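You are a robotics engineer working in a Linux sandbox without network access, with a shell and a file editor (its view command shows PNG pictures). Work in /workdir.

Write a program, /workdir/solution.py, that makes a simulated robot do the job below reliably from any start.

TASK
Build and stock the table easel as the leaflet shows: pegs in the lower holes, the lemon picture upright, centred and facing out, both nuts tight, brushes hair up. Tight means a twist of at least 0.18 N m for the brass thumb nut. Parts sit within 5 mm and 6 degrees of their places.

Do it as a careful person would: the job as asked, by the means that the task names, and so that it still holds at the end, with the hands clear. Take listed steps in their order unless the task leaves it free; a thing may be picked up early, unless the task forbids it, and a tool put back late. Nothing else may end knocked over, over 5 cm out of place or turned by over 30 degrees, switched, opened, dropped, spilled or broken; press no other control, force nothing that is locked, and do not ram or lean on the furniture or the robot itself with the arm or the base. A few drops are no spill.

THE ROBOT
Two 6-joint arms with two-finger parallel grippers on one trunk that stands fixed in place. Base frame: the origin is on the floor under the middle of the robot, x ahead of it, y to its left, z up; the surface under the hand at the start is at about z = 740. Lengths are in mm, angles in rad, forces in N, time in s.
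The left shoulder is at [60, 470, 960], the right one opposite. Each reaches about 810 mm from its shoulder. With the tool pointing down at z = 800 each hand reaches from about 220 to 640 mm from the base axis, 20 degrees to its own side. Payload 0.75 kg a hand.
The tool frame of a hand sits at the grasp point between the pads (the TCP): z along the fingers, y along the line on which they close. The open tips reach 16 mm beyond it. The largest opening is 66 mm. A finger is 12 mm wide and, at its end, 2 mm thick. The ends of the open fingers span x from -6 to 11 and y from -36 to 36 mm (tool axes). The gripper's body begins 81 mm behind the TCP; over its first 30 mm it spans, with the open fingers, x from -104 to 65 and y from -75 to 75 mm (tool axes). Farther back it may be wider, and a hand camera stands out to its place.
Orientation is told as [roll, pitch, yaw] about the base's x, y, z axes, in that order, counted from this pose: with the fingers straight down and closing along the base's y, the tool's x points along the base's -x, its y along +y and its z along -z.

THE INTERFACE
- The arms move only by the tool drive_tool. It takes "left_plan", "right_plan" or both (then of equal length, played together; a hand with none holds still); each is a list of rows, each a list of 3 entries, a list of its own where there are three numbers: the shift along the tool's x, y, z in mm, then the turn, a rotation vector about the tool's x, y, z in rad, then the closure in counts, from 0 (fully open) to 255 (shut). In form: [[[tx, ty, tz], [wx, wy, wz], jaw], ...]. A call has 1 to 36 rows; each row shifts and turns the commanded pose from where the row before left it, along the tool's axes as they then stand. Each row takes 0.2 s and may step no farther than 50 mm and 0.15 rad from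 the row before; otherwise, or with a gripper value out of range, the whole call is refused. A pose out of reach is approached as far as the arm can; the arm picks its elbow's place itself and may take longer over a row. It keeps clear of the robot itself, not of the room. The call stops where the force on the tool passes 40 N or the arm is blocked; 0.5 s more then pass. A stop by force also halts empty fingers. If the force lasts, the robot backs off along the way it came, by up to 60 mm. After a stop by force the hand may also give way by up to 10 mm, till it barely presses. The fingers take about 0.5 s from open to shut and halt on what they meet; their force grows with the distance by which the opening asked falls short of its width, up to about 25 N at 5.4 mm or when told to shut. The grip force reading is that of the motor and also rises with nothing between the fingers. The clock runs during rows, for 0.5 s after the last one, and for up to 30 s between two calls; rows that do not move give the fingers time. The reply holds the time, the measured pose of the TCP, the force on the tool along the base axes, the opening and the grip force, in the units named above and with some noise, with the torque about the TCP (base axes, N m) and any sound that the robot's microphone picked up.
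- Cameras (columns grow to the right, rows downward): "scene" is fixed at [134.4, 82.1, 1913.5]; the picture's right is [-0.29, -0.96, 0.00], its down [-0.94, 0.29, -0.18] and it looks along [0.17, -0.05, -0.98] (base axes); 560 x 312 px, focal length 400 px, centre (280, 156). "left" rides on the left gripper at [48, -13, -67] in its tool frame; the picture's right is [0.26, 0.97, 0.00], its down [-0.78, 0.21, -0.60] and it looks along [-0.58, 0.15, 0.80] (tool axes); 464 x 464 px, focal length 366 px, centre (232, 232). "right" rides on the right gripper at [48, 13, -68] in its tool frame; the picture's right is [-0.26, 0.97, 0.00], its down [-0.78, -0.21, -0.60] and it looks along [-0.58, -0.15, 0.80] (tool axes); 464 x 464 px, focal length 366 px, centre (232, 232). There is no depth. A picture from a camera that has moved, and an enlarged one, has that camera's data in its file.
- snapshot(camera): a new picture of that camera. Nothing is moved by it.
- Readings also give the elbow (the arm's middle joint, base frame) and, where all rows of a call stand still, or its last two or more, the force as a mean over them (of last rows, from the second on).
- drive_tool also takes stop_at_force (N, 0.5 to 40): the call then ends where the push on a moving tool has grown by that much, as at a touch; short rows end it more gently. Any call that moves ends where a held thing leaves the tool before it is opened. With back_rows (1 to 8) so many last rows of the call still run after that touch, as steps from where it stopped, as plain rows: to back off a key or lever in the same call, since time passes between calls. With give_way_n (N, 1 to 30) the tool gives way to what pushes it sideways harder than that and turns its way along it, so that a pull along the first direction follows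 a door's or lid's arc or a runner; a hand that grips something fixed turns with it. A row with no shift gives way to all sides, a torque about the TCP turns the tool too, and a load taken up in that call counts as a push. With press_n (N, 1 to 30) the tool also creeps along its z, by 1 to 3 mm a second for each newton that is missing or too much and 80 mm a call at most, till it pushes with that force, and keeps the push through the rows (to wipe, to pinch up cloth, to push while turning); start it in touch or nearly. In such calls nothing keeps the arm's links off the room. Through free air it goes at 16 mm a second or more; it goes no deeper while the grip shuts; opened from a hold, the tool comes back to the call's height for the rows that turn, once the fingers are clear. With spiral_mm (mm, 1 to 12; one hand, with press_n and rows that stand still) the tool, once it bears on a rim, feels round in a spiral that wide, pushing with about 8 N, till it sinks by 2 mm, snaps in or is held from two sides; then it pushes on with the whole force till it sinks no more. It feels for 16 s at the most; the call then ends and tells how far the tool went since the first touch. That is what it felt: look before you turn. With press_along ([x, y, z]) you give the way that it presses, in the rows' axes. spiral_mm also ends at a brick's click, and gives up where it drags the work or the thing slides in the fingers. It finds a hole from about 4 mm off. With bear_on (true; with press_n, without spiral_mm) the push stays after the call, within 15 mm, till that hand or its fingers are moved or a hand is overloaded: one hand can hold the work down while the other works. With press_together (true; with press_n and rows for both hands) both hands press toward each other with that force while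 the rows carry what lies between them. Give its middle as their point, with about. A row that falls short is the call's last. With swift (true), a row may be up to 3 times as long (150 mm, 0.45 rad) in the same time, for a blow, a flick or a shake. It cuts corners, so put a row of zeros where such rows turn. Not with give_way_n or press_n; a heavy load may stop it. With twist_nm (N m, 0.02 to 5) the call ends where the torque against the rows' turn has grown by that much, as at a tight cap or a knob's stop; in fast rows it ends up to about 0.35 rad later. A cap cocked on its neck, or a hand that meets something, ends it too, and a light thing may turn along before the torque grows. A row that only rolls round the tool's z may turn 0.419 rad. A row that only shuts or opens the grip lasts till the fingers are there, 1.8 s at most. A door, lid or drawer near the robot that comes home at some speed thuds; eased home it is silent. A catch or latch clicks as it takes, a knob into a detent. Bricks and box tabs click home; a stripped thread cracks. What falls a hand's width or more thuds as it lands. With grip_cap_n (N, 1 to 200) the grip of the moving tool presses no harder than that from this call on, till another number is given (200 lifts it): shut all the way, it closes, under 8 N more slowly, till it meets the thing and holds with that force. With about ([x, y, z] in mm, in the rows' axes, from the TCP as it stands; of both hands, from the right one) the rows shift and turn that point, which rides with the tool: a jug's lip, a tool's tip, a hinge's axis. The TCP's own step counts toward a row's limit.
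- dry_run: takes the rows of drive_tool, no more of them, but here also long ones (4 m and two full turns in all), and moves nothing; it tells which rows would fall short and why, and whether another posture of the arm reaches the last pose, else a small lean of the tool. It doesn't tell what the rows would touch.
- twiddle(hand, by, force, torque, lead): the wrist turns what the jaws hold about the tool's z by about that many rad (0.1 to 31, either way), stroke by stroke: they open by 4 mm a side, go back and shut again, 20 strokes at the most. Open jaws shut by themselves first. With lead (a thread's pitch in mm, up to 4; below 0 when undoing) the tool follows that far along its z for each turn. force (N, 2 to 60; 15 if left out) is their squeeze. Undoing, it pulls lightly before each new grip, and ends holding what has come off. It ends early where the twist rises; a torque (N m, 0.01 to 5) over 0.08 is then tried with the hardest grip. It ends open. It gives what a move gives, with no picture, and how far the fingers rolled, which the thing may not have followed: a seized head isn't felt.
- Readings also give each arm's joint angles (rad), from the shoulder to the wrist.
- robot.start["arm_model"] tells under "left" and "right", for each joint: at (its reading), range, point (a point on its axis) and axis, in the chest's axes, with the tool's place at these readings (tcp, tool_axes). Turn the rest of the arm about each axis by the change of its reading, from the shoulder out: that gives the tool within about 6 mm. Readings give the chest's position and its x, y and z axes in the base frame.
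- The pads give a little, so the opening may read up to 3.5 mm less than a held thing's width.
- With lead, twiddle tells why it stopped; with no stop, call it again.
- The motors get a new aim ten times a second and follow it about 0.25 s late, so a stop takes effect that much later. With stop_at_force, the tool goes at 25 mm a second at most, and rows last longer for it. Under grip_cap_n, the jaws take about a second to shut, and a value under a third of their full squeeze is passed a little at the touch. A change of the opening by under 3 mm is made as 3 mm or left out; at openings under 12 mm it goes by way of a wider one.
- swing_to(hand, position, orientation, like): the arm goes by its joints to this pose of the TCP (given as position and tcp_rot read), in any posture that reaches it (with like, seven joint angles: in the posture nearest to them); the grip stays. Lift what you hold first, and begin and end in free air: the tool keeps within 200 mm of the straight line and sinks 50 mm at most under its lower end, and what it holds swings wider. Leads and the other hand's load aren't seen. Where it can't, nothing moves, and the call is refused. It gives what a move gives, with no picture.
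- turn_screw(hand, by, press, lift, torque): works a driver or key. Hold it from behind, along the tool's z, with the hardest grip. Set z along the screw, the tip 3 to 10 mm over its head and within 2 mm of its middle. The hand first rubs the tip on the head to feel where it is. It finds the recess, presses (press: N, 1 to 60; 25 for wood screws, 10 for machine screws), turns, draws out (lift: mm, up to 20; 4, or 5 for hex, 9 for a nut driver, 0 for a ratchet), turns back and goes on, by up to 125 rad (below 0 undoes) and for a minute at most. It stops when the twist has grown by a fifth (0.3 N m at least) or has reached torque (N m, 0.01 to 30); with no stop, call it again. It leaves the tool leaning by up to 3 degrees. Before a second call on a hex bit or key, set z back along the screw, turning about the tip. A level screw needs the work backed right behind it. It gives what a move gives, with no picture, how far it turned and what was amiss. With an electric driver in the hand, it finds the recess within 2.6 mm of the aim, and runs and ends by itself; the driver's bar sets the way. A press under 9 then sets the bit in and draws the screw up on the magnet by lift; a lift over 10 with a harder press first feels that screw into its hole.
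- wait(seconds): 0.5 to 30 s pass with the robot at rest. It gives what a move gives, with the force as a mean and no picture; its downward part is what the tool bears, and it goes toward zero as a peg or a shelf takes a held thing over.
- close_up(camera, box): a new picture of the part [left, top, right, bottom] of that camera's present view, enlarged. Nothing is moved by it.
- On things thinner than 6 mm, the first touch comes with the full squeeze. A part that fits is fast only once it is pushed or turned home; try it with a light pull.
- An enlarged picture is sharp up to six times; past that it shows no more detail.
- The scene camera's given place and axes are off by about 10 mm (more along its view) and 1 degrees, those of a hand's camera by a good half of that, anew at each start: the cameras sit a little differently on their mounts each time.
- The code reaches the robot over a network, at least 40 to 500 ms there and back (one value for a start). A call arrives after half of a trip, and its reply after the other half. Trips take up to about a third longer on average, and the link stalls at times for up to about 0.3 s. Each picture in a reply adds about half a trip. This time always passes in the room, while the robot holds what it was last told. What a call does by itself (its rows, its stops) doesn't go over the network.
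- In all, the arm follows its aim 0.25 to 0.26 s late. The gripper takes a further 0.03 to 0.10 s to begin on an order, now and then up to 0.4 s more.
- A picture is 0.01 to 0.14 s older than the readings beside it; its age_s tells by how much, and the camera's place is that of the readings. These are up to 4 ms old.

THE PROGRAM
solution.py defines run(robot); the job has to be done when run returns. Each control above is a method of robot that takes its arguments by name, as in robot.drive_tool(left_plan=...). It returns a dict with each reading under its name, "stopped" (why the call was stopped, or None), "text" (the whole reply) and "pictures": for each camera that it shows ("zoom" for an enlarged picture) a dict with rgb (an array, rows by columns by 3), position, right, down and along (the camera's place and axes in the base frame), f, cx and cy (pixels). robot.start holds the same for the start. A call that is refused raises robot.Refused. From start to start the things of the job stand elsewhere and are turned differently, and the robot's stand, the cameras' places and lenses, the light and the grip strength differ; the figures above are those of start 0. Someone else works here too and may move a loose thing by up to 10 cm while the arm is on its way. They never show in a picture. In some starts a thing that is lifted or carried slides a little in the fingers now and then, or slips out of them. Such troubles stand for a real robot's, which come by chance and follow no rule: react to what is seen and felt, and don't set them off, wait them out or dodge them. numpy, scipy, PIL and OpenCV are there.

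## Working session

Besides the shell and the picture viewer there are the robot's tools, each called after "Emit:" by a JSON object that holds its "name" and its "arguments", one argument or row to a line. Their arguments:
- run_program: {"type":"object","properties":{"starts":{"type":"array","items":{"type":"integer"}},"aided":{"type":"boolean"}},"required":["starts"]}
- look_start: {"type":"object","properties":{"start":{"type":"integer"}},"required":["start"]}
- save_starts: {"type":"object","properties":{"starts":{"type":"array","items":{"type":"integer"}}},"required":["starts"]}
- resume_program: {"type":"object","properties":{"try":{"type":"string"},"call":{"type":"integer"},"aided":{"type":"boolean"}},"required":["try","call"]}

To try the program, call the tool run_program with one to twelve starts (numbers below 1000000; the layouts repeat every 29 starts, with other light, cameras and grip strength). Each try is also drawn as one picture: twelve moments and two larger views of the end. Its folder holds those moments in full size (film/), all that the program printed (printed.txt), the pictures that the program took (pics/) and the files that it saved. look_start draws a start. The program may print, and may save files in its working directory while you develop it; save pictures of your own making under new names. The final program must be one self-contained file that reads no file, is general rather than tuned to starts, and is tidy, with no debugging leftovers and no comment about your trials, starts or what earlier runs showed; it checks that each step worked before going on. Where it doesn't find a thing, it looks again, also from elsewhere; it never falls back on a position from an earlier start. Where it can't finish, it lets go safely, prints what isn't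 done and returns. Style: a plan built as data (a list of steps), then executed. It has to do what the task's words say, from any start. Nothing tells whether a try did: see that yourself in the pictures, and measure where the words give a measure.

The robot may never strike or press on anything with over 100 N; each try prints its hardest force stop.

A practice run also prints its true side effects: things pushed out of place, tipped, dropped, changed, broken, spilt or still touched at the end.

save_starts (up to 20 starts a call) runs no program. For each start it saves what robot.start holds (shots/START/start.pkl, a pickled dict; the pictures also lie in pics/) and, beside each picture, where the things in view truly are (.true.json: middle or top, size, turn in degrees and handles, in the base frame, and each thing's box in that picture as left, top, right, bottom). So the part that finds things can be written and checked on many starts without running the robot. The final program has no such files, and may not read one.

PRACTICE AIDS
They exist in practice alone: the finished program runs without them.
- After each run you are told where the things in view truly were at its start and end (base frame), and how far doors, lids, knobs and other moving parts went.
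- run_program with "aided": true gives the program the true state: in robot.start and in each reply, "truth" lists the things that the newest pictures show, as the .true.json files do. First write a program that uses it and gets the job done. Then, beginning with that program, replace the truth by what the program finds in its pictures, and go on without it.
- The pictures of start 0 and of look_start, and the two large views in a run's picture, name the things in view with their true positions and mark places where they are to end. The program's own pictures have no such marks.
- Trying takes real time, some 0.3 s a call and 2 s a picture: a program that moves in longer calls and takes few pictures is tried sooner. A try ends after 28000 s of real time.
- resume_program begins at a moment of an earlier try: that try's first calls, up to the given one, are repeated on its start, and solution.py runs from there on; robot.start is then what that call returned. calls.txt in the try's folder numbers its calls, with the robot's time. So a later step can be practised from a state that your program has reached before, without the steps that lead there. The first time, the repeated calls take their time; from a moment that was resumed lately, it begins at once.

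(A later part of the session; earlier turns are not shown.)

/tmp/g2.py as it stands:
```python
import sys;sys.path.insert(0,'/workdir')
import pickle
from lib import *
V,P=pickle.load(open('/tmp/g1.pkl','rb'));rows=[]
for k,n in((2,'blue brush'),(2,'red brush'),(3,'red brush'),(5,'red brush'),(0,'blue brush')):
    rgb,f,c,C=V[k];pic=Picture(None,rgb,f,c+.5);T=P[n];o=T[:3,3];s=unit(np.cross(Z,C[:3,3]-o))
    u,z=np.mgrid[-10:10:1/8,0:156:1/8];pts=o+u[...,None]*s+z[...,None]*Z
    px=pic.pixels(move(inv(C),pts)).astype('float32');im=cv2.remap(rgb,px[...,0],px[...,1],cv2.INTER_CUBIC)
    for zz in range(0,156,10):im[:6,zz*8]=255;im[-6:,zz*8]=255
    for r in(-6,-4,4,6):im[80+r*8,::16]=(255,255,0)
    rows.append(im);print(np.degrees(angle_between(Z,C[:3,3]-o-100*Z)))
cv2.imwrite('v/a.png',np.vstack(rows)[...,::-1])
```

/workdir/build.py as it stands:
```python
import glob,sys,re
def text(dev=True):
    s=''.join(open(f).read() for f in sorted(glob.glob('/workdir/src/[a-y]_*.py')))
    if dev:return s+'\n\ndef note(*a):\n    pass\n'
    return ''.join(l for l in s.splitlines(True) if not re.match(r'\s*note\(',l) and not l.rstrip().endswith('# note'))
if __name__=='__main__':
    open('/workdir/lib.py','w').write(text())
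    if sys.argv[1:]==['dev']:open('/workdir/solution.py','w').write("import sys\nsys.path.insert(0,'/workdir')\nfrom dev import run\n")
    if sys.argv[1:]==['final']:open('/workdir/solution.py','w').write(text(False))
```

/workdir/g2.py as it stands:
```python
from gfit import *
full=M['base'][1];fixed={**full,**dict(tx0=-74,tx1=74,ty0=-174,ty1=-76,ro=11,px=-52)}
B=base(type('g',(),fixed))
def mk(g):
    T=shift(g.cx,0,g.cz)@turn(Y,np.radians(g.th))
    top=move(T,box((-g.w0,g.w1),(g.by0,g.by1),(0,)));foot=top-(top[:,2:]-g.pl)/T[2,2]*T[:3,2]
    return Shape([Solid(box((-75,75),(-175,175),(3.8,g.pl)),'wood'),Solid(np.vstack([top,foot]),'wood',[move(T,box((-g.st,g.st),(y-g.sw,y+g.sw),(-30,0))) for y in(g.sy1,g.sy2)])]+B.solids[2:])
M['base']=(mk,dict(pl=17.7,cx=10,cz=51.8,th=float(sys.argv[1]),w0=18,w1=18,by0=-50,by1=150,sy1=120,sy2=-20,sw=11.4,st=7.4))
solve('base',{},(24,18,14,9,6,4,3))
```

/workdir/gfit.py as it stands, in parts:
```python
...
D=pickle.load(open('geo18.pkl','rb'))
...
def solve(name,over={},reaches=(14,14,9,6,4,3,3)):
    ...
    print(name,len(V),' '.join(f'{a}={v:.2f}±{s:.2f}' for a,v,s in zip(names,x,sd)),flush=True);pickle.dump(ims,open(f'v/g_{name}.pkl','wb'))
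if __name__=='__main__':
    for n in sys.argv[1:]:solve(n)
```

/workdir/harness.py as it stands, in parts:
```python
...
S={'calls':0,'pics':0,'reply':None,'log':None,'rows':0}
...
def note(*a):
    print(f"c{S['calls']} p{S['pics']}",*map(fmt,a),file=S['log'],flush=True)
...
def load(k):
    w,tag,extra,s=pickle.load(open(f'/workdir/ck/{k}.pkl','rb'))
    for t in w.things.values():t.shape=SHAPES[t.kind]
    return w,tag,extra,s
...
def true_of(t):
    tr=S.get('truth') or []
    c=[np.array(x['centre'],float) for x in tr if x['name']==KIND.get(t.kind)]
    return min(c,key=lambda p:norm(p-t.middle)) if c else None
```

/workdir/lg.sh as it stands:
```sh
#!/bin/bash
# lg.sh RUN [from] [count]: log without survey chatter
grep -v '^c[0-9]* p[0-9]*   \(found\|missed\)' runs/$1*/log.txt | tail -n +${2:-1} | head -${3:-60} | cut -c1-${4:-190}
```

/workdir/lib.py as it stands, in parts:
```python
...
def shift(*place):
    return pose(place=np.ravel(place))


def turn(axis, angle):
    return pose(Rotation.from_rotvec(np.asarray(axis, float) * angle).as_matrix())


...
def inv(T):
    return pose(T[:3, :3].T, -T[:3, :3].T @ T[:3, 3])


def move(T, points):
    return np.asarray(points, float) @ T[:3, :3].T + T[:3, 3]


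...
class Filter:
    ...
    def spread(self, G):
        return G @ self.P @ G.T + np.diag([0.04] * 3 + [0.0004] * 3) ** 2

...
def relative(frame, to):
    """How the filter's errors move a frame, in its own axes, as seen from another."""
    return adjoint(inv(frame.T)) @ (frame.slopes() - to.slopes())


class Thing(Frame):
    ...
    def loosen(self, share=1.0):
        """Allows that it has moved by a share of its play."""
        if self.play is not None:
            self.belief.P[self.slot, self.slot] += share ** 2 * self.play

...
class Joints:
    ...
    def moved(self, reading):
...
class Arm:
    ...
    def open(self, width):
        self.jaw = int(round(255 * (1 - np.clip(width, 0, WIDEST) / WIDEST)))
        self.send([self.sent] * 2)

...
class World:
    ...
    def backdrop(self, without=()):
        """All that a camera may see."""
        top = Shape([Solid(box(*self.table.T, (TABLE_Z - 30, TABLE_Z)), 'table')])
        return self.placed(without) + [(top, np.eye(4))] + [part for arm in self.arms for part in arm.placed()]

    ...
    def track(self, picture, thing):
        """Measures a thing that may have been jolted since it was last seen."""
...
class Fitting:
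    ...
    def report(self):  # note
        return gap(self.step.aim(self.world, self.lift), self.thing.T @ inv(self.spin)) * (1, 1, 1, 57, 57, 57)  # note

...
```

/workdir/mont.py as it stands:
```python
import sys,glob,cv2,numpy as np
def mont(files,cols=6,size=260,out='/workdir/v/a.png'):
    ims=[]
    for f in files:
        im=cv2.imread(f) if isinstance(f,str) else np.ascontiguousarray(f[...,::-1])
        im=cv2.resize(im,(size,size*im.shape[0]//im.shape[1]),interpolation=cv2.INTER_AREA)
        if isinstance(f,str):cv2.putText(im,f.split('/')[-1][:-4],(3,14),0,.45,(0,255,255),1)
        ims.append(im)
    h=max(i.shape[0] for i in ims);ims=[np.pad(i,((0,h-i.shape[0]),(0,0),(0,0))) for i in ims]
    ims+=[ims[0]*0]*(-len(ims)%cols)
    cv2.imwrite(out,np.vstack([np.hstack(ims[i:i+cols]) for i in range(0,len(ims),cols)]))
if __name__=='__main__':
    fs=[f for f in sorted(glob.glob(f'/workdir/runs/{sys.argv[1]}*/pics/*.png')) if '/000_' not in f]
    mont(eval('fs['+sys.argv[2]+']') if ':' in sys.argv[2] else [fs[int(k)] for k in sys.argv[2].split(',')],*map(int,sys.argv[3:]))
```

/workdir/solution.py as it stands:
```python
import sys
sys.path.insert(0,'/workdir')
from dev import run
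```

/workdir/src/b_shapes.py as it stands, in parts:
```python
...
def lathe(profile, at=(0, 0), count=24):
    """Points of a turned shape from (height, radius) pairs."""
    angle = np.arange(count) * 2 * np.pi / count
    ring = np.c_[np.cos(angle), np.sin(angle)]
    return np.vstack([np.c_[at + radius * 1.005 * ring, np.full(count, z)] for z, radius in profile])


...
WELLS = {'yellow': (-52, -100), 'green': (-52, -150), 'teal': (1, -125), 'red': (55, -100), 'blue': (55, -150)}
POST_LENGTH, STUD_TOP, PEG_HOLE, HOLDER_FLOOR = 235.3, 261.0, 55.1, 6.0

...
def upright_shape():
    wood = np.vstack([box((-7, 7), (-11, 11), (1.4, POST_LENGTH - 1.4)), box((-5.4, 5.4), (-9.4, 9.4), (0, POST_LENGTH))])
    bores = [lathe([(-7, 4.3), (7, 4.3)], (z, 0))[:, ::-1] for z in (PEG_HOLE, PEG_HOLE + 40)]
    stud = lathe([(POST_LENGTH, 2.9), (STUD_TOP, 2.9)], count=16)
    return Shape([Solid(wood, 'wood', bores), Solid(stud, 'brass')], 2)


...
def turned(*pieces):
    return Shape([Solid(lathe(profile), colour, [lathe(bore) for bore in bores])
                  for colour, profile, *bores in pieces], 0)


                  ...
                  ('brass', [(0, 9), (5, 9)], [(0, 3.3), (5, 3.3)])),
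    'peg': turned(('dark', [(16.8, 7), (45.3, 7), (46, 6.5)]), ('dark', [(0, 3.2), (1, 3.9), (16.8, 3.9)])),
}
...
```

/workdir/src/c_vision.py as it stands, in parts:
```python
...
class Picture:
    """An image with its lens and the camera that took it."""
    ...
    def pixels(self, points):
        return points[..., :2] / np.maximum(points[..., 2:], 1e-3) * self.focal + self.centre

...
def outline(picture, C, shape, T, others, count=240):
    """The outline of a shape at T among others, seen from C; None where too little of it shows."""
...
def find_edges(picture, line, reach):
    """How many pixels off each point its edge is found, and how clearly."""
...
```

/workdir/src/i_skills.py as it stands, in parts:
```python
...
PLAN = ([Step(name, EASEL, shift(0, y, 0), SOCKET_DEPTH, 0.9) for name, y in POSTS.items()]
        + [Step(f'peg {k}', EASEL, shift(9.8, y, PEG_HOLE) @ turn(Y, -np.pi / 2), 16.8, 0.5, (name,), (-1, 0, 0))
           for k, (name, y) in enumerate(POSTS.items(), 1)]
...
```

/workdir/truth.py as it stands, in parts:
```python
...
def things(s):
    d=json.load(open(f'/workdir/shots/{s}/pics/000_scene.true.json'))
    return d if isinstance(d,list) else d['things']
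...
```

```bash
cd /workdir; ./lg.sh 027 1 90 180
```

```text
c191 p0 STEP peg 1
c191 p0 carry right 0.54 True
c197 p1 hover peg 1 True 0.82 (-1.04 0.14 0.04 -0.00 -0.00 0.00)
c199 p2 near True 0.88 (-1.19 0.08 0.05 -0.00 -0.00 0.00)
c202 p2 at (0.46 0.21 -0.10 -0.00 -0.00 -0.00)
c203 p2 shut 12.60 14.00 (0.83 0.07 -0.10 -0.00 -0.00 -0.00)
c205 p3 held True 0.76 12.60 (0.07 -0.18 0.38 0.01 -0.00 0.00)
c206 p3 CHECKPOINT 2 t=417.7 417.7_-0.89_-0.06 rows 98 wall 34 cpu 2
c210 p4 views 30 (0.77 0.82 0.83 0.84)
c214 p7 watch lift 39.4 miss 8.61 (4.22 6.00 -0.00 3.06 0.25 1.58) [[0.65 0.77 0.82] [0.97 0.94 0.76] [0.69 0.90 0.98]]
c214 p7 ERR first peg 1 (-6.08 2.26 -0.51) upright 1 (-4.36 1.90 -1.45) base (-4.16 1.66 0.94)
c217 p9 watch lift 28.3 miss 4.68 (3.70 2.65 -0.00 -0.02 -0.48 -0.22) [[0.95 0.89 0.85] [0.73 0.97 0.89]]
c217 p9 ERR near peg 1 (-6.07 1.28 0.18) upright 1 (-4.23 0.95 -1.30) base (-4.01 0.74 1.00)
c217 p9 views 30 (0.41 0.47 0.47 0.48)
c219 p9 sight (0.17 -0.05 -0.98)
c222 p12 watch lift 28.4 miss 6.98 (5.76 0.46 -0.00 -1.87 -3.75 0.00) [[0.94 0.93 0.91] [0.80 0.89 0.79] [0.76 0.93 0.93]]
c222 p12 ERR view peg 1 (-4.99 0.90 0.96) upright 1 (-4.14 0.99 -1.31) base (-4.61 1.09 1.10)
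c222 p12 views 30 (0.54 0.55 0.56 0.57)
c224 p12 sight (0.71 -0.69 -0.13)
c227 p15 watch lift 27.5 miss 2.76 (2.57 -0.03 -0.00 -1.87 -0.41 -0.07) [[0.82 0.75 0.73] [0.67 0.85 0.98] [0.71 1.00 0.89]]
c227 p15 ERR view peg 1 (-4.56 0.99 -0.83) upright 1 (-4.13 1.51 -1.15) base (-4.72 1.70 1.36)
c227 p15 views 30 (0.30 0.30 0.30 0.30)
c228 p15 sight (0.10 -0.87 -0.48)
c231 p18 watch lift 27.7 miss 4.51 (3.69 1.80 -0.00 0.07 -1.36 0.16) [[0.61 0.94 0.95] [0.74 0.98 0.81] [0.73 0.97 0.91]]
c231 p18 ERR view peg 1 (-4.68 2.09 -0.06) upright 1 (-4.21 1.57 -1.10) base (-4.67 1.83 1.33)
c231 p18 views 30 (0.48 0.51 0.52 0.54)
c234 p18 sight (-0.01 -0.24 -0.97)
c237 p21 watch lift 27.3 miss 2.88 (2.65 -0.31 0.00 -2.47 -0.08 0.03) [[0.69 0.96 0.89] [0.65 0.93 0.83] [0.71 0.94 0.88]]
c237 p21 ERR view peg 1 (-4.08 1.98 -0.67) upright 1 (-4.07 1.45 -1.08) base (-4.44 1.88 1.34)
c238 p21 align 26.63 (2.23 1.83 -0.00 0.31 -0.02 -0.01) (-2.41 3.44 0.95 -6.18 0.22 8.42) (-1 1 -1 1 -1 -1)
c239 p21 align 25.69 (1.08 0.78 -0.00 -0.03 0.12 -0.03) (-1.50 0.87 3.76 -8.37 -4.15 6.70) (-1 1 -1 1 -1 -1)
c241 p23 watch lift 26.3 miss 1.69 (0.75 1.50 -0.00 0.12 0.13 -0.13) [[0.60 0.94 0.83] [0.63 0.95 0.95]]
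c241 p23 ERR al peg 1 (-4.30 1.78 -0.67) upright 1 (-4.00 1.49 -1.14) base (-4.38 1.90 1.36)
c242 p23 align 25.21 (-0.41 1.21 -0.00 0.13 -0.19 -0.01) (-1.91 -2.83 2.14 7.03 1.22 -5.35) (-1 1 -1 1 -1 -1)
c243 p23 align 25.90 (1.12 0.34 -0.00 -0.04 -0.04 -0.11) (-1.90 3.22 -2.90 3.00 -0.86 -5.29) (-1 1 -1 1 -1 -1)
c245 p25 watch lift 25.3 miss 1.50 (1.47 0.21 0.00 -0.07 -0.07 -0.18) [[0.60 0.93 0.82] [0.73 0.97 0.91]]
c245 p25 ERR al peg 1 (-4.25 1.56 -0.18) upright 1 (-4.04 1.46 -1.14) base (-4.43 1.89 1.36)
c246 p25 align 24.73 (-0.51 -0.23 0.00 0.09 0.01 -0.07) (0.81 0.90 -4.01 3.00 4.46 -3.44) (-1 1 -1 1 -1 -1)
c247 p25 align 23.81 (0.32 1.21 0.00 0.11 -0.15 -0.23) (0.81 -4.00 5.99 2.99 3.44 -2.41) (-1 1 -1 1 -1 -1)
c249 p27 watch lift 23.6 miss 1.38 (0.64 1.18 0.00 0.10 -0.16 -0.24) [[0.61 0.92 0.85] [0.70 1.00 0.93]]
c249 p27 ERR al peg 1 (-4.74 1.48 -0.30) upright 1 (-4.06 1.45 -1.15) base (-4.45 1.90 1.36)
c250 p27 align 25.34 (0.66 0.14 0.00 0.03 0.00 0.20) (-0.96 0.89 1.71 -4.84 -3.95 7.55) (-1 1 -1 1 -1 -1)
c251 p27 align 25.10 (0.32 1.26 0.00 0.16 -0.14 -0.20) (-0.97 -1.01 0.65 6.11 3.97 -6.40) (-1 1 -1 1 -1 -1)
c253 p29 watch lift 24.6 miss 0.85 (0.27 0.78 -0.00 0.09 -0.08 -0.13) [[0.65 0.93 0.84] [0.69 1.00 0.93]]
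c253 p29 ERR al peg 1 (-3.82 1.14 -0.55) upright 1 (-4.02 1.52 -1.23) base (-4.45 1.98 1.37)
```

```bash
cd /workdir; cat > rp.py <<'EOF'
import os,sys;os.environ['NOOV']='1'
from harness import *
import harness
S['log']=sys.stdout
def setup(run):
    key=[l.split()[5] for l in open(glob.glob(f'runs/{run}*/log.txt')[0]) if 'CHECKPOINT' in l][-1]
    w,tag,f,s=load(key);rec=pickle.load(open(glob.glob(f'runs/{run}*/rec.pkl')[0],'rb'))
    return w,f,rec
def feed(w,e):
    for a,q,wd in zip(w.arms,e['q'],e['width']):
        if np.abs(q-a.joints.reading).max()>1e-4:a.joints.moved(q)
        a.width=wd
    S['truth']=e['truth'];S['calls']=e['call']
    cam=[a.camera for a in w.arms if a.name==e['camera']][0]
    return Picture(cam,*e['pic'])
def draw(w,picture,things,around,size=440,pad=30):
    px=picture.pixels(move(inv(picture.camera.T)@around.T,around.shape.points));c=(px.min(0)+px.max(0))/2;h=min(np.ptp(px,axis=0).max()/2+pad,130)
    k=size/2/h;M=np.array([[k,0,size/2-k*c[0]],[0,k,size/2-k*c[1]]])
    im=cv2.warpAffine((255*(picture.rgb[...,::-1]/255)**.65).astype(np.uint8),M,(size,size),flags=cv2.INTER_CUBIC)
    for t in things:
        line=outline(picture,picture.camera.T,t.shape,t.T,w.backdrop([t]))
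        if line is None:continue
        e,cl=find_edges(picture,line,3)
        for p,ee,cc in zip(line.pixels[::2],e[::2],cl[::2]):
            cv2.circle(im,tuple(np.rint((M@np.r_[p,1])*8).astype(int)),9,(0,255,0) if cc>.3 and abs(ee)<2*line.grain else (255,0,0) if cc>.3 else (0,0,255),-1,cv2.LINE_AA,3)
    cv2.putText(im,str(S['calls']),(4,16),0,.5,(0,255,255));return im
def sheet(ims,cols):
    ims=ims+[ims[0]*0]*(-len(ims)%cols)
    cv2.imwrite('v/a.png',np.vstack([np.hstack(ims[i:i+cols]) for i in range(0,len(ims),cols)]))
if __name__=='__main__':
    w,f,rec=setup(sys.argv[1]);show=[int(x) for x in sys.argv[2].split(',')] if sys.argv[2:] else [];ims=[]
    f.thing.loosen(.3)
    for e in rec:
        p=feed(w,e);ts=[w[n] for n in e['things']];r=[w.track(p,t) for t in ts]
        host=f.things[1];d=(f.thing.middle-true_of(f.thing))-(host.middle-true_of(host)) if true_of(f.thing) is not None and true_of(host) is not None else None
        note(e['camera'],'f%.0f'%p.focal,f.lift,f.report(),'q',f.thing.quality,'err',d,'sd',np.sqrt(np.diag(w.belief.spread(relative(f.thing,host))))*(1,1,1,57,57,57))
        if e['call'] in show:ims.append(draw(w,p,ts,f.thing))
    if ims:sheet(ims,3)
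EOF
OMP_NUM_THREADS=1 python3 rp.py 027 216,221,226,230,236,237 | cut -c1-170
```

```text
c210 p0 right f366 35.99 (2.62 4.17 -0.00 0.75 1.69 -0.41) q 0.60 err (1.47 -0.66 0.38) sd (0.71 0.61 1.31 0.71 0.99 1.58)
c212 p0 left f366 38.77 (3.89 4.64 -0.00 1.33 1.16 -0.47) q 0.68 err (-0.90 -0.29 1.79) sd (0.69 0.27 0.41 0.49 0.83 1.57)
c213 p0 left f1171 39.49 (4.40 6.28 -0.00 3.40 -0.98 -0.18) q 0.97 err (-1.87 0.64 1.62) sd (0.77 0.31 0.44 0.54 0.85 2.16)
c214 p0 right f366 39.40 (4.22 6.02 -0.00 3.06 0.27 1.70) q 0.70 err (-1.69 0.33 0.94) sd (0.49 0.21 0.25 0.41 0.75 1.88)
c216 p0 left f1171 28.67 (3.86 3.18 -0.00 -0.22 -0.41 0.22) q 0.86 err (-2.10 0.80 1.70) sd (0.85 0.19 0.58 0.34 0.58 1.78)
c217 p0 right f366 28.18 (3.64 2.52 -0.00 -0.29 -0.27 0.48) q 0.71 err (-1.67 0.23 1.48) sd (0.35 0.14 0.24 0.33 0.56 1.65)
c220 p0 left f366 27.69 (3.41 0.55 0.00 -0.90 -0.16 0.56) q 0.89 err (-0.51 -0.43 1.29) sd (0.36 0.41 0.28 0.53 0.88 1.65)
c221 p0 left f1439 28.23 (5.96 0.32 0.00 -2.54 -6.06 0.48) q 0.78 err (-0.72 -0.03 1.49) sd (0.63 0.94 0.31 1.13 1.00 2.36)
c222 p0 right f366 28.37 (5.54 0.49 -0.00 -1.78 -3.30 0.48) q 0.74 err (-0.82 -0.14 2.23) sd (0.47 0.70 0.21 0.88 0.91 2.06)
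c225 p0 left f366 28.26 (3.02 0.33 -0.00 -1.93 -1.32 0.75) q 0.87 err (-1.02 -0.23 0.49) sd (0.38 0.27 0.40 0.55 0.76 2.03)
c226 p0 left f1277 28.13 (2.71 0.49 -0.00 -1.79 -0.82 0.80) q 0.68 err (-1.06 -0.08 0.38) sd (0.33 0.19 0.38 0.34 0.54 1.95)
c227 p0 right f366 27.57 (2.69 0.04 -0.00 -1.90 -0.40 0.14) q 0.74 err (-0.50 -0.52 0.46) sd (0.18 0.14 0.19 0.33 0.51 1.76)
c229 p0 left f366 28.25 (3.53 0.72 -0.00 -1.22 -1.29 0.09) q 0.69 err (-1.00 -0.12 1.00) sd (1.05 0.21 0.26 0.44 1.51 2.45)
c230 p0 left f1125 28.08 (3.66 1.46 -0.00 -0.21 -1.61 0.13) q 0.64 err (-0.84 0.22 0.97) sd (0.81 0.14 0.18 0.30 1.07 2.43)
c231 p0 right f366 28.05 (3.40 0.93 -0.00 -0.93 -0.96 -0.17) q 0.76 err (-0.83 -0.01 0.98) sd (0.65 0.13 0.14 0.28 0.90 2.09)
c235 p0 left f366 27.96 (2.87 -0.10 0.00 -2.21 -0.34 -0.13) q 0.79 err (-0.70 0.54 0.66) sd (0.26 0.13 0.12 0.27 0.49 2.08)
c236 p0 left f1249 27.06 (2.39 -0.42 -0.00 -2.80 0.02 -0.08) q 0.62 err (0.15 0.49 0.19) sd (1.00 1.02 0.28 1.60 1.52 2.68)
c237 p0 right f366 26.91 (1.42 -0.65 -0.00 -2.88 1.32 -0.32) q 0.56 err (0.24 0.29 -0.27) sd (0.83 0.84 0.24 0.99 1.07 2.24)
c240 p0 left f1258 26.03 (-0.44 1.24 -0.00 -0.47 1.88 -0.38) q 0.63 err (-0.16 0.22 -0.02) sd (0.93 0.93 0.30 0.96 1.02 2.23)
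c241 p0 right f366 25.89 (-1.42 0.96 0.00 -0.71 2.83 -0.42) q 0.54 err (-0.11 0.02 -0.62) sd (0.26 0.25 0.15 0.34 0.42 1.96)
c244 p0 left f1267 24.88 (-0.51 -0.33 0.00 -0.95 2.69 -0.50) q 0.71 err (0.03 -0.15 0.07) sd (0.46 0.45 0.18 0.32 0.40 1.95)
c245 p0 right f366 24.87 (-0.67 -0.40 0.00 -0.94 2.74 -0.52) q 0.57 err (0.00 -0.23 -0.06) sd (0.23 0.21 0.14 0.29 0.37 1.75)
c248 p0 left f1258 23.18 (-1.57 0.61 -0.00 -0.79 2.64 -0.62) q 0.64 err (-0.48 -0.27 -0.25) sd (0.43 0.41 0.17 0.28 0.35 1.75)
c249 p0 right f366 23.22 (-1.45 0.59 -0.00 -0.77 2.66 -0.62) q 0.63 err (-0.50 -0.29 -0.11) sd (0.20 0.18 0.14 0.25 0.32 1.59)
c252 p0 left f1267 24.35 (-1.89 0.28 -0.00 -0.78 2.69 -0.58) q 0.77 err (0.32 -0.61 -0.36) sd (0.41 0.39 0.16 0.24 0.31 1.59)
c253 p0 right f366 26.44 (-0.61 -0.84 -0.00 -1.97 1.69 -0.25) q 0.73 err (-1.62 -1.26 0.82) sd (0.72 0.66 0.96 0.74 0.93 2.06)
```

View /workdir/v/a.png

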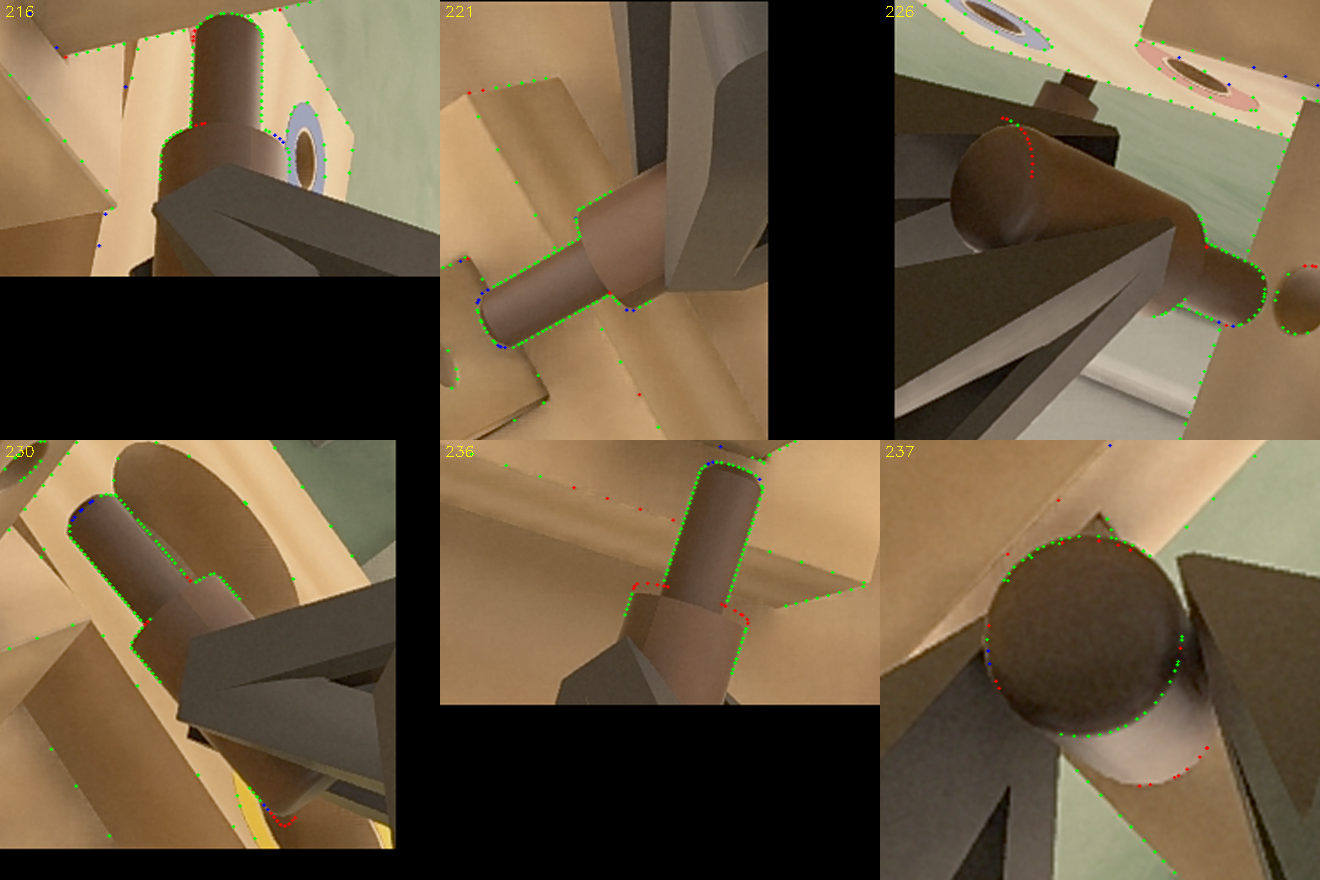

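```bash
cd /workdir; cat gfit.py; grep -n "peg" g2.py
```

```text
import os;os.environ['NOOV']='1'
import sys,pickle
from harness import *
from mont import mont
D=pickle.load(open('geo18.pkl','rb'))
def base(g):
    radii={'yellow':g.pr,'green':g.pr,'teal':g.cr,'red':g.hr,'blue':g.hr};rings={'yellow':g.po,'green':g.po,'red':g.ro,'blue':g.ro}
    W={'yellow':(g.px,g.yy),'green':(g.px,g.gy),'teal':(g.cx,g.cy),'red':(g.rx,g.ry),'blue':(g.rx,g.by)}
    so=[box((g.sx-g.st,g.sx+g.st),(y-g.sw,y+g.sw),(g.pl,g.bz)) for y in(g.sy1,g.sy2)]
    we=[lathe([(g.pl+1,radii[n]),(g.tz,radii[n])],at) for n,at in W.items()]
    return Shape([Solid(box((-75,75),(-175,175),(g.p0,g.pl)),'wood'),Solid(box((g.bx0,g.bx1),(g.by0,g.by1),(g.pl,g.bz)),'wood',so),Solid(box((g.tx0,g.tx1),(g.ty0,g.ty1),(g.pl,g.tz)),'wood',we)]+[Solid(lathe([(g.tz,r),(g.tz+.1,r)],W[n]),n) for n,r in rings.items()])
def upright(g):
    wood=np.vstack([box((-g.t,g.t),(-g.w,g.w),(g.c0,g.L-g.c1)),box((-g.t+g.d0,g.t-g.d0),(-g.w+g.d0,g.w-g.d0),(0,)),box((-g.t+g.d1,g.t-g.d1),(-g.w+g.d1,g.w-g.d1),(g.L,))])
    return Shape([Solid(wood,'wood',[lathe([(-g.t,g.hr),(g.t,g.hr)],(z,0))[:,::-1] for z in(g.h1,g.h2)]),Solid(lathe([(g.L,g.sr),(261,g.sr)],count=16),'brass')],2)
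sl=lambda g,zs:[box((-g.st,g.st),(y-g.sw,y+g.sw),zs) for y in(-g.sy,g.sy)]
ledge=lambda g:Shape([Solid(box((g.x0,g.x1),(-105,105),(0,g.t)),'wood',sl(g,(0,g.t))),Solid(box((g.x0,g.lx),(-105,105),(g.t,g.lz)),'wood')])
clamp=lambda g:Shape([Solid(box((g.x0,g.x1),(-95,95),(g.z0,g.z1)),'dark',sl(g,(g.z0,g.z1))),Solid(box((g.x0,g.fx),(-g.fy,g.fy),(0,g.z0)),'dark'),Solid(box((g.rx,g.x1),(-g.ry,g.ry),(0,g.z0)),'dark')])
rail=lambda g:Shape([Solid(box((-g.w,g.w),(-92,92),(0,g.t)),'wood',[lathe([(0,g.r),(g.t,g.r)],(0,y)) for y in(-g.sy,g.sy)])],2)
peg=lambda g:turned(('dark',[(g.s,g.r1),(g.s+g.c1,g.r),(46-g.c2,g.r),(46,g.r2)]),('dark',[(0,g.t0),(g.c0,g.t),(g.s,g.t)]))
nut=lambda g:turned(('brass',[(g.z0,g.r),(g.z1,g.r)],[(g.z0,g.h),(g.z1,g.h)]),('brass',[(0,g.c),(g.z0,g.c)],[(0,g.h),(g.z0,g.h)]))
pot=lambda g:turned(('yellow',[(0,g.r0),(g.z,g.r1)]),('yellow',[(g.z,g.r2),(40,g.r2)]))
cup=lambda g:turned(('teal',[(0,g.r0),(56,g.r1)],[(3,g.r0-2),(56,g.r2)]))
M={'base':(base,dict(p0=4,pl=18,bx0=-8,bx1=28,by0=-50,by1=150,bz=54,sx=10,sy1=120,sy2=-20,sw=11.3,st=7.3,tx0=-74.4,tx1=74.4,ty0=-174.3,ty1=-75.7,tz=38,rx=55,ry=-100,by=-150,hr=5.3,ro=10.9,cx=1,cy=-125,cr=23.6,px=-52,yy=-100,gy=-150,pr=15.7,po=21.2)),
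 'upright 1':(upright,dict(t=7,w=11,c0=4,d0=1,c1=4,d1=1,L=235,hr=4.3,h1=55,h2=95,sr=2.9)),
 'ledge':(ledge,dict(x0=-36,x1=16,t=14,lx=-29.3,lz=21,st=8,sw=12,sy=70)),
 'clamp':(clamp,dict(x0=-33,x1=16,z0=8.5,z1=20,fx=-27.5,fy=45,rx=10,ry=45,st=8,sw=12,sy=70)),
 'rail':(rail,dict(w=12,t=14,r=3.75,sy=70)),
 'peg 1':(peg,dict(s=16,r1=6,c1=1,r=6.9,c2=1.2,r2=5.8,t0=3.3,c0=.7,t=3.8)),
 'nut 1':(nut,dict(z0=5,z1=15.8,r=12.7,h=3.3,c=8)),'yellow pot':(pot,dict(r0=14.8,r1=14.8,r2=15.9,z=29)),'cup':(cup,dict(r0=21.7,r1=25.4,r2=23.4))}
class Fake:pass
def others(d,name):
    o=[(SHAPES[THINGS[n]],T) for n,T in d['T'].items() if n!=name]+[(Shape([Solid(box((200,950),(-700,800),(710,740)),'table')]),np.eye(4))]
    for s,q,wd in d['arms']:
        a=Fake();a.side,a.q,a.width=s,q,wd;o+=Arm.placed(a)
    return o
def solve(name,over={},reaches=(14,14,9,6,4,3,3)):
    make,g=M[name];g={**g,**over};names=list(g);x=np.array(list(g.values()),float);x0=x.copy();mk=lambda x:make(type('g',(),dict(zip(names,x))))
    V=[d for d in D if d['name']==name];Ts=[d['T'][name].copy() for d in V];n=len(x)
    for d in V:d['P']=[Picture(None,*p) for p in d['pics']];d['O']=others(d,name)
    for reach in reaches:
        sh=mk(x);per=[mk(x+.2*e) for e in np.eye(n)];N=n+6*len(V);H=np.zeros((N,N));b=np.zeros(N);ims=[]
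        H[:n,:n]+=np.eye(n)/3**2;b[:n]+=(x0-x)/3**2
        for k,d in enumerate(V):
            s=slice(n+6*k,n+6*k+6);pr=1/np.array([3,3,3,.02,.02,.02])**2;H[s,s]+=np.diag(pr);b[s]+=pr*gap(Ts[k],d['T'][name])
            for i,p in enumerate(d['P']):
                L=outline(p,d['C'],sh,Ts[k],d['O'],400)
                if L is None:continue
                r=max(3,int(reach*min(1,L.scale/4)));e,c=find_edges(p,L,r);J=np.zeros((len(e),N));J[:,s]=L.slopes
                for j,q in enumerate(per):
                    L2=outline(p,d['C'],q,Ts[k],[],1000)
                    if L2 is None:continue
                    dd=L2.pixels[None]-L.pixels[:,None];cost=norm(dd)+200*(1-np.abs(L.across@L2.across.T));m=cost.argmin(1)
                    nn=(L.across+L2.across[m]*np.sign(np.sum(L.across*L2.across[m],1))[:,None])/2
                    J[:,j]=np.clip(np.sum(dd[range(len(m)),m]*nn,1)/.2,-2.2*L.scale,2.2*L.scale)*(cost.min(1)<8)
                wt=L.weight*4*c/(1+(e/max(r/2.5,1.2))**2)**2;H+=J.T@(J*wt[:,None]);b+=J.T@(wt*e)
                if reach==3:
                    im=p.rgb.copy()
                    for px,ee,cc in zip(L.pixels[::2],e[::2],c[::2]):cv2.circle(im,tuple(np.rint(px*8).astype(int)),8,(0,255,0) if cc>.3 and abs(ee)<2*L.grain else (0,0,255) if cc>.3 else (255,0,0),-1,cv2.LINE_AA,3)
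                    ims.append(im)
        st=np.linalg.solve(H,b);x+=np.clip(st[:n],-1.5,1.5)
        for k in range(len(V)):Ts[k]=nudge(Ts[k],st[n+6*k:n+6*k+6])
    sd=np.sqrt(np.diag(np.linalg.inv(H)))[:n]
    print(name,len(V),' '.join(f'{a}={v:.2f}±{s:.2f}' for a,v,s in zip(names,x,sd)),flush=True);pickle.dump(ims,open(f'v/g_{name}.pkl','wb'))
if __name__=='__main__':
    for n in sys.argv[1:]:solve(n)
```

```bash
cd /workdir; cat > gfit2.py <<'EOF'
import sys
from rp import *
import gfit
def collect(run,name,minf=0,every=1):
    w,f,rec=setup(run);f.thing.loosen(.3);D=[]
    for e in rec:
        p=feed(w,e);[w.track(p,w[n]) for n in e['things']]
        if p.focal>minf and name in e['things']:D.append(dict(name=name,T={n:t.T.copy() for n,t in w.things.items() if t.found},C=p.camera.T.copy(),pics=[e['pic']],arms=[(a.side,a.q.copy(),a.width) for a in w.arms]))
    return D[::every]
if __name__=='__main__':
    gfit.D=collect('027','peg 1',600)[:7]
    gfit.solve('peg 1',dict(s=18,r1=6.9,c1=.2,r=7,t=3.9,t0=3.3,c0=.6,c2=1,r2=6))
    gfit.D=collect('027','upright 1',600)[:7]
    gfit.solve('upright 1',dict(c0=1.4,d0=1.6,c1=1.4,d1=1.6,L=235.3,h1=55.1,h2=95.1))
    ims=pickle.load(open('v/g_peg 1.pkl','rb'));sheet([cv2.resize(i[...,::-1],(440,440)) for i in ims[1:7]],3)
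EOF
OMP_NUM_THREADS=1 python3 gfit2.py
```

```text
peg 1 7 s=17.26±0.12 r1=6.73±0.13 c1=0.26±0.72 r=6.82±0.09 c2=0.89±0.99 r2=7.54±0.12 t0=2.52±0.09 c0=1.24±0.07 t=3.78±0.02
upright 1 7 t=6.99±0.05 w=10.74±0.06 c0=1.70±2.53 d0=1.54±2.31 c1=1.56±2.51 d1=1.72±2.56 L=235.67±2.60 hr=4.38±0.03 h1=55.43±0.19 h2=95.51±0.19 sr=2.96±2.90
```

View /workdir/v/a.png

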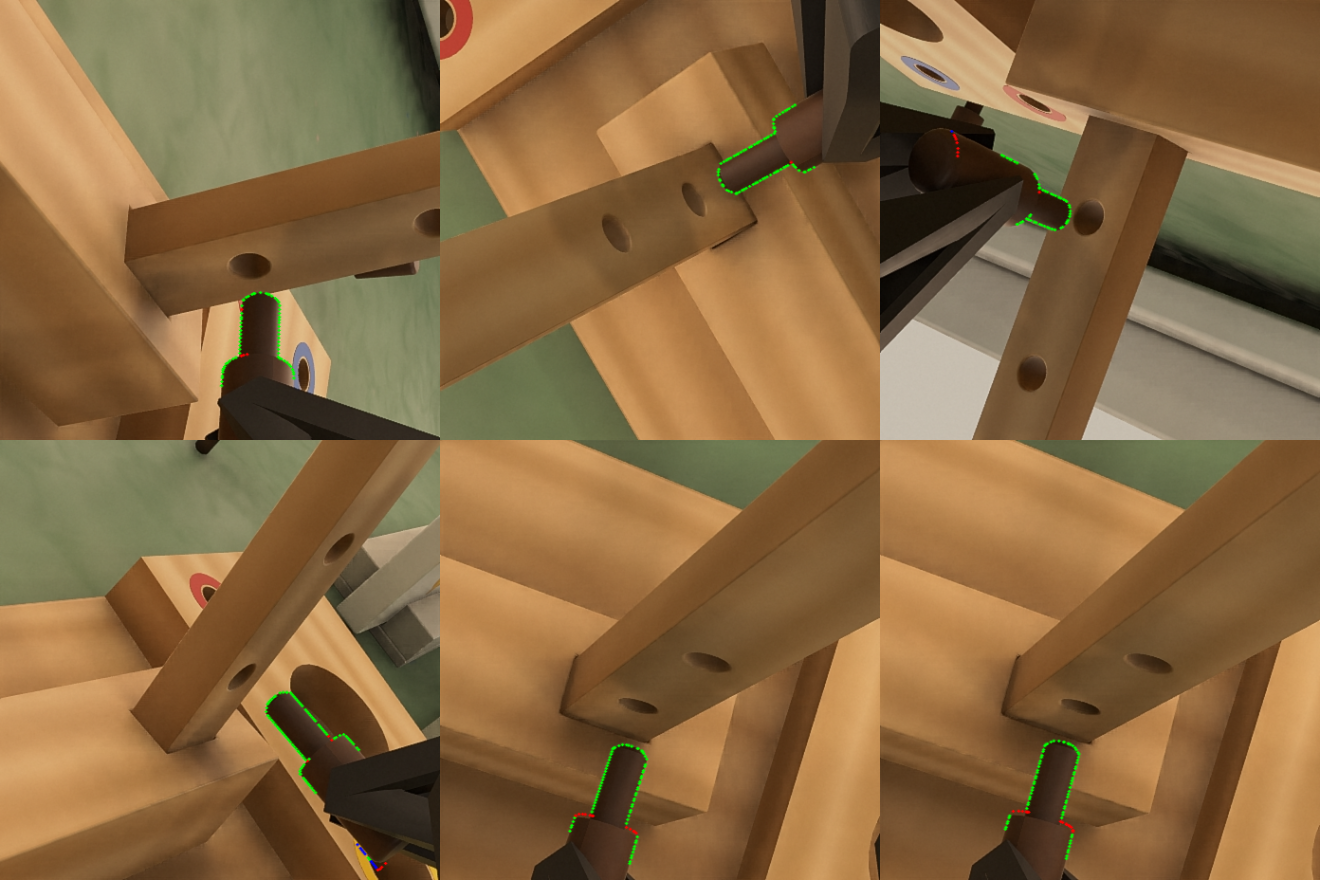

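```bash
cd /workdir; python3 - <<'EOF'
p='src/b_shapes.py';s=open(p).read()
s=s.replace("""    'peg': turned(('dark', [(16.8, 7), (45.3, 7), (46, 6.5)]), ('dark', [(0, 3.2), (1, 3.9), (16.8, 3.9)])),""","""    'peg': turned(('dark', [(18, 7), (45, 7), (46, 6.2)]), ('dark', [(0, 2.6), (1.3, 3.9), (18, 3.9)])),""")
s=s.replace("235.3, 261.0, 55.1, 6.0","235.3, 261.0, 55.3, 6.0").replace("lathe([(-7, 4.3), (7, 4.3)]","lathe([(-7, 4.35), (7, 4.35)]")
open(p,'w').write(s)
p='src/i_skills.py';s=open(p).read()
s=s.replace("shift(9.8, y, PEG_HOLE) @ turn(Y, -np.pi / 2), 16.8, 0.5,","shift(11, y, PEG_HOLE) @ turn(Y, -np.pi / 2), 18, 0.8,")
open(p,'w').write(s)
EOF
python3 build.py; OMP_NUM_THREADS=1 python3 rp.py 027 216,221,226,230,236,237 | cut -c1-170
```

```text
c210 p0 right f366 35.12 (3.47 3.92 -0.00 0.28 -0.18 -0.46) q 0.71 err (2.33 -0.70 0.35) sd (0.70 0.60 1.42 1.03 1.01 1.54)
c212 p0 left f366 37.51 (3.93 3.87 -0.00 0.39 0.34 -0.44) q 0.85 err (0.30 -0.66 1.32) sd (0.68 0.27 0.40 0.54 0.84 1.54)
c213 p0 left f1171 37.73 (3.75 3.96 -0.00 0.56 0.15 -0.36) q 0.96 err (-0.25 -0.48 1.18) sd (0.56 0.26 0.36 0.45 0.66 1.52)
c214 p0 right f366 37.78 (3.81 4.06 -0.00 0.48 0.29 -0.40) q 0.73 err (-0.18 -0.53 0.29) sd (0.38 0.19 0.22 0.41 0.63 1.39)
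c216 p0 left f1171 26.48 (3.24 0.66 -0.00 -2.47 -0.28 -2.13) q 0.93 err (0.03 -0.65 0.81) sd (0.60 0.16 0.44 0.34 0.50 1.36)
c217 p0 right f366 26.43 (3.25 0.60 -0.00 -2.47 -0.27 -2.05) q 0.61 err (0.09 -0.61 0.81) sd (0.31 0.22 0.49 0.67 0.89 1.31)
c220 p0 left f366 26.94 (3.29 -0.02 -0.00 -2.51 -0.31 -1.88) q 0.96 err (0.20 -0.17 0.99) sd (0.35 0.38 0.27 0.56 0.82 1.28)
c221 p0 left f1439 27.07 (3.32 0.09 -0.00 -2.55 -0.33 -1.96) q 0.98 err (0.17 -0.07 1.02) sd (0.28 0.32 0.18 0.48 0.73 1.27)
c222 p0 right f366 26.86 (2.63 0.04 -0.00 -2.56 -0.32 -1.94) q 0.63 err (0.29 -0.11 0.31) sd (0.20 0.18 0.15 0.48 0.73 1.21)
c225 p0 left f366 27.04 (2.78 0.12 -0.00 -2.51 -0.31 -1.92) q 0.86 err (0.13 -0.05 0.48) sd (0.36 0.25 0.39 0.43 0.67 1.20)
c226 p0 left f1277 28.07 (2.68 0.89 0.00 -2.41 -0.31 -1.87) q 0.92 err (-0.94 0.80 0.52) sd (0.44 0.27 0.61 0.33 0.49 1.17)
c227 p0 right f366 26.91 (2.64 -0.14 -0.00 -2.43 -0.31 -1.77) q 0.60 err (0.19 -0.22 0.31) sd (0.18 0.13 0.22 0.33 0.48 1.13)
c229 p0 left f366 27.29 (3.23 -0.15 -0.00 -2.54 -0.26 -1.84) q 0.75 err (0.03 -0.25 0.92) sd (0.39 0.18 0.24 0.30 0.46 1.13)
c230 p0 left f1125 26.97 (2.93 -0.40 -0.00 -2.60 -0.25 -1.77) q 0.87 err (0.31 -0.49 0.58) sd (0.35 0.12 0.16 0.26 0.41 1.12)
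c231 p0 right f366 26.97 (2.83 -0.42 -0.00 -2.59 -0.27 -1.73) q 0.60 err (0.30 -0.50 0.47) sd (0.17 0.11 0.12 0.26 0.41 1.08)
c235 p0 left f366 26.99 (2.82 -0.40 0.00 -2.65 -0.25 -1.73) q 0.78 err (0.33 0.60 0.44) sd (0.16 0.11 0.11 0.25 0.39 1.08)
c236 p0 left f1249 26.95 (2.81 -0.43 -0.00 -2.66 -0.26 -1.71) q 0.92 err (0.38 0.59 0.42) sd (0.14 0.11 0.09 0.22 0.34 1.08)
c237 p0 right f366 26.94 (2.84 -0.44 0.00 -2.64 -0.26 -1.67) q 0.60 err (0.38 0.57 0.45) sd (0.14 0.11 0.09 0.22 0.34 1.05)
c240 p0 left f1258 26.10 (1.38 1.58 -0.00 -0.10 -0.07 -1.76) q 0.85 err (-0.03 0.57 0.95) sd (0.52 0.48 0.16 0.21 0.32 1.05)
c241 p0 right f366 26.03 (0.92 1.43 -0.00 -0.13 -0.03 -1.73) q 0.62 err (-0.04 0.42 0.51) sd (0.14 0.11 0.12 0.21 0.31 1.02)
c244 p0 left f1267 25.10 (2.00 0.20 -0.00 -0.31 -0.26 -1.81) q 0.85 err (0.04 0.28 1.35) sd (0.43 0.39 0.14 0.20 0.29 1.02)
c245 p0 right f366 25.05 (1.64 0.12 -0.00 -0.30 -0.25 -1.74) q 0.76 err (0.04 0.19 0.99) sd (0.14 0.12 0.12 0.20 0.29 0.99)
c248 p0 left f1258 23.33 (0.83 1.12 -0.00 -0.14 -0.36 -1.84) q 0.87 err (-0.40 0.14 0.89) sd (0.39 0.36 0.13 0.19 0.27 0.99)
c249 p0 right f366 23.35 (0.94 1.08 -0.00 -0.13 -0.36 -1.82) q 0.63 err (-0.41 0.08 1.01) sd (0.14 0.10 0.11 0.19 0.27 0.96)
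c252 p0 left f1267 24.58 (0.47 0.78 -0.00 -0.12 -0.34 -1.77) q 0.87 err (0.31 -0.22 0.74) sd (0.39 0.35 0.14 0.18 0.26 0.96)
c253 p0 right f366 23.94 (-0.63 1.77 -0.00 1.09 0.97 -1.15) q 0.89 err (0.85 0.27 0.06) sd (0.66 0.66 2.20 1.34 0.91 1.74)
```

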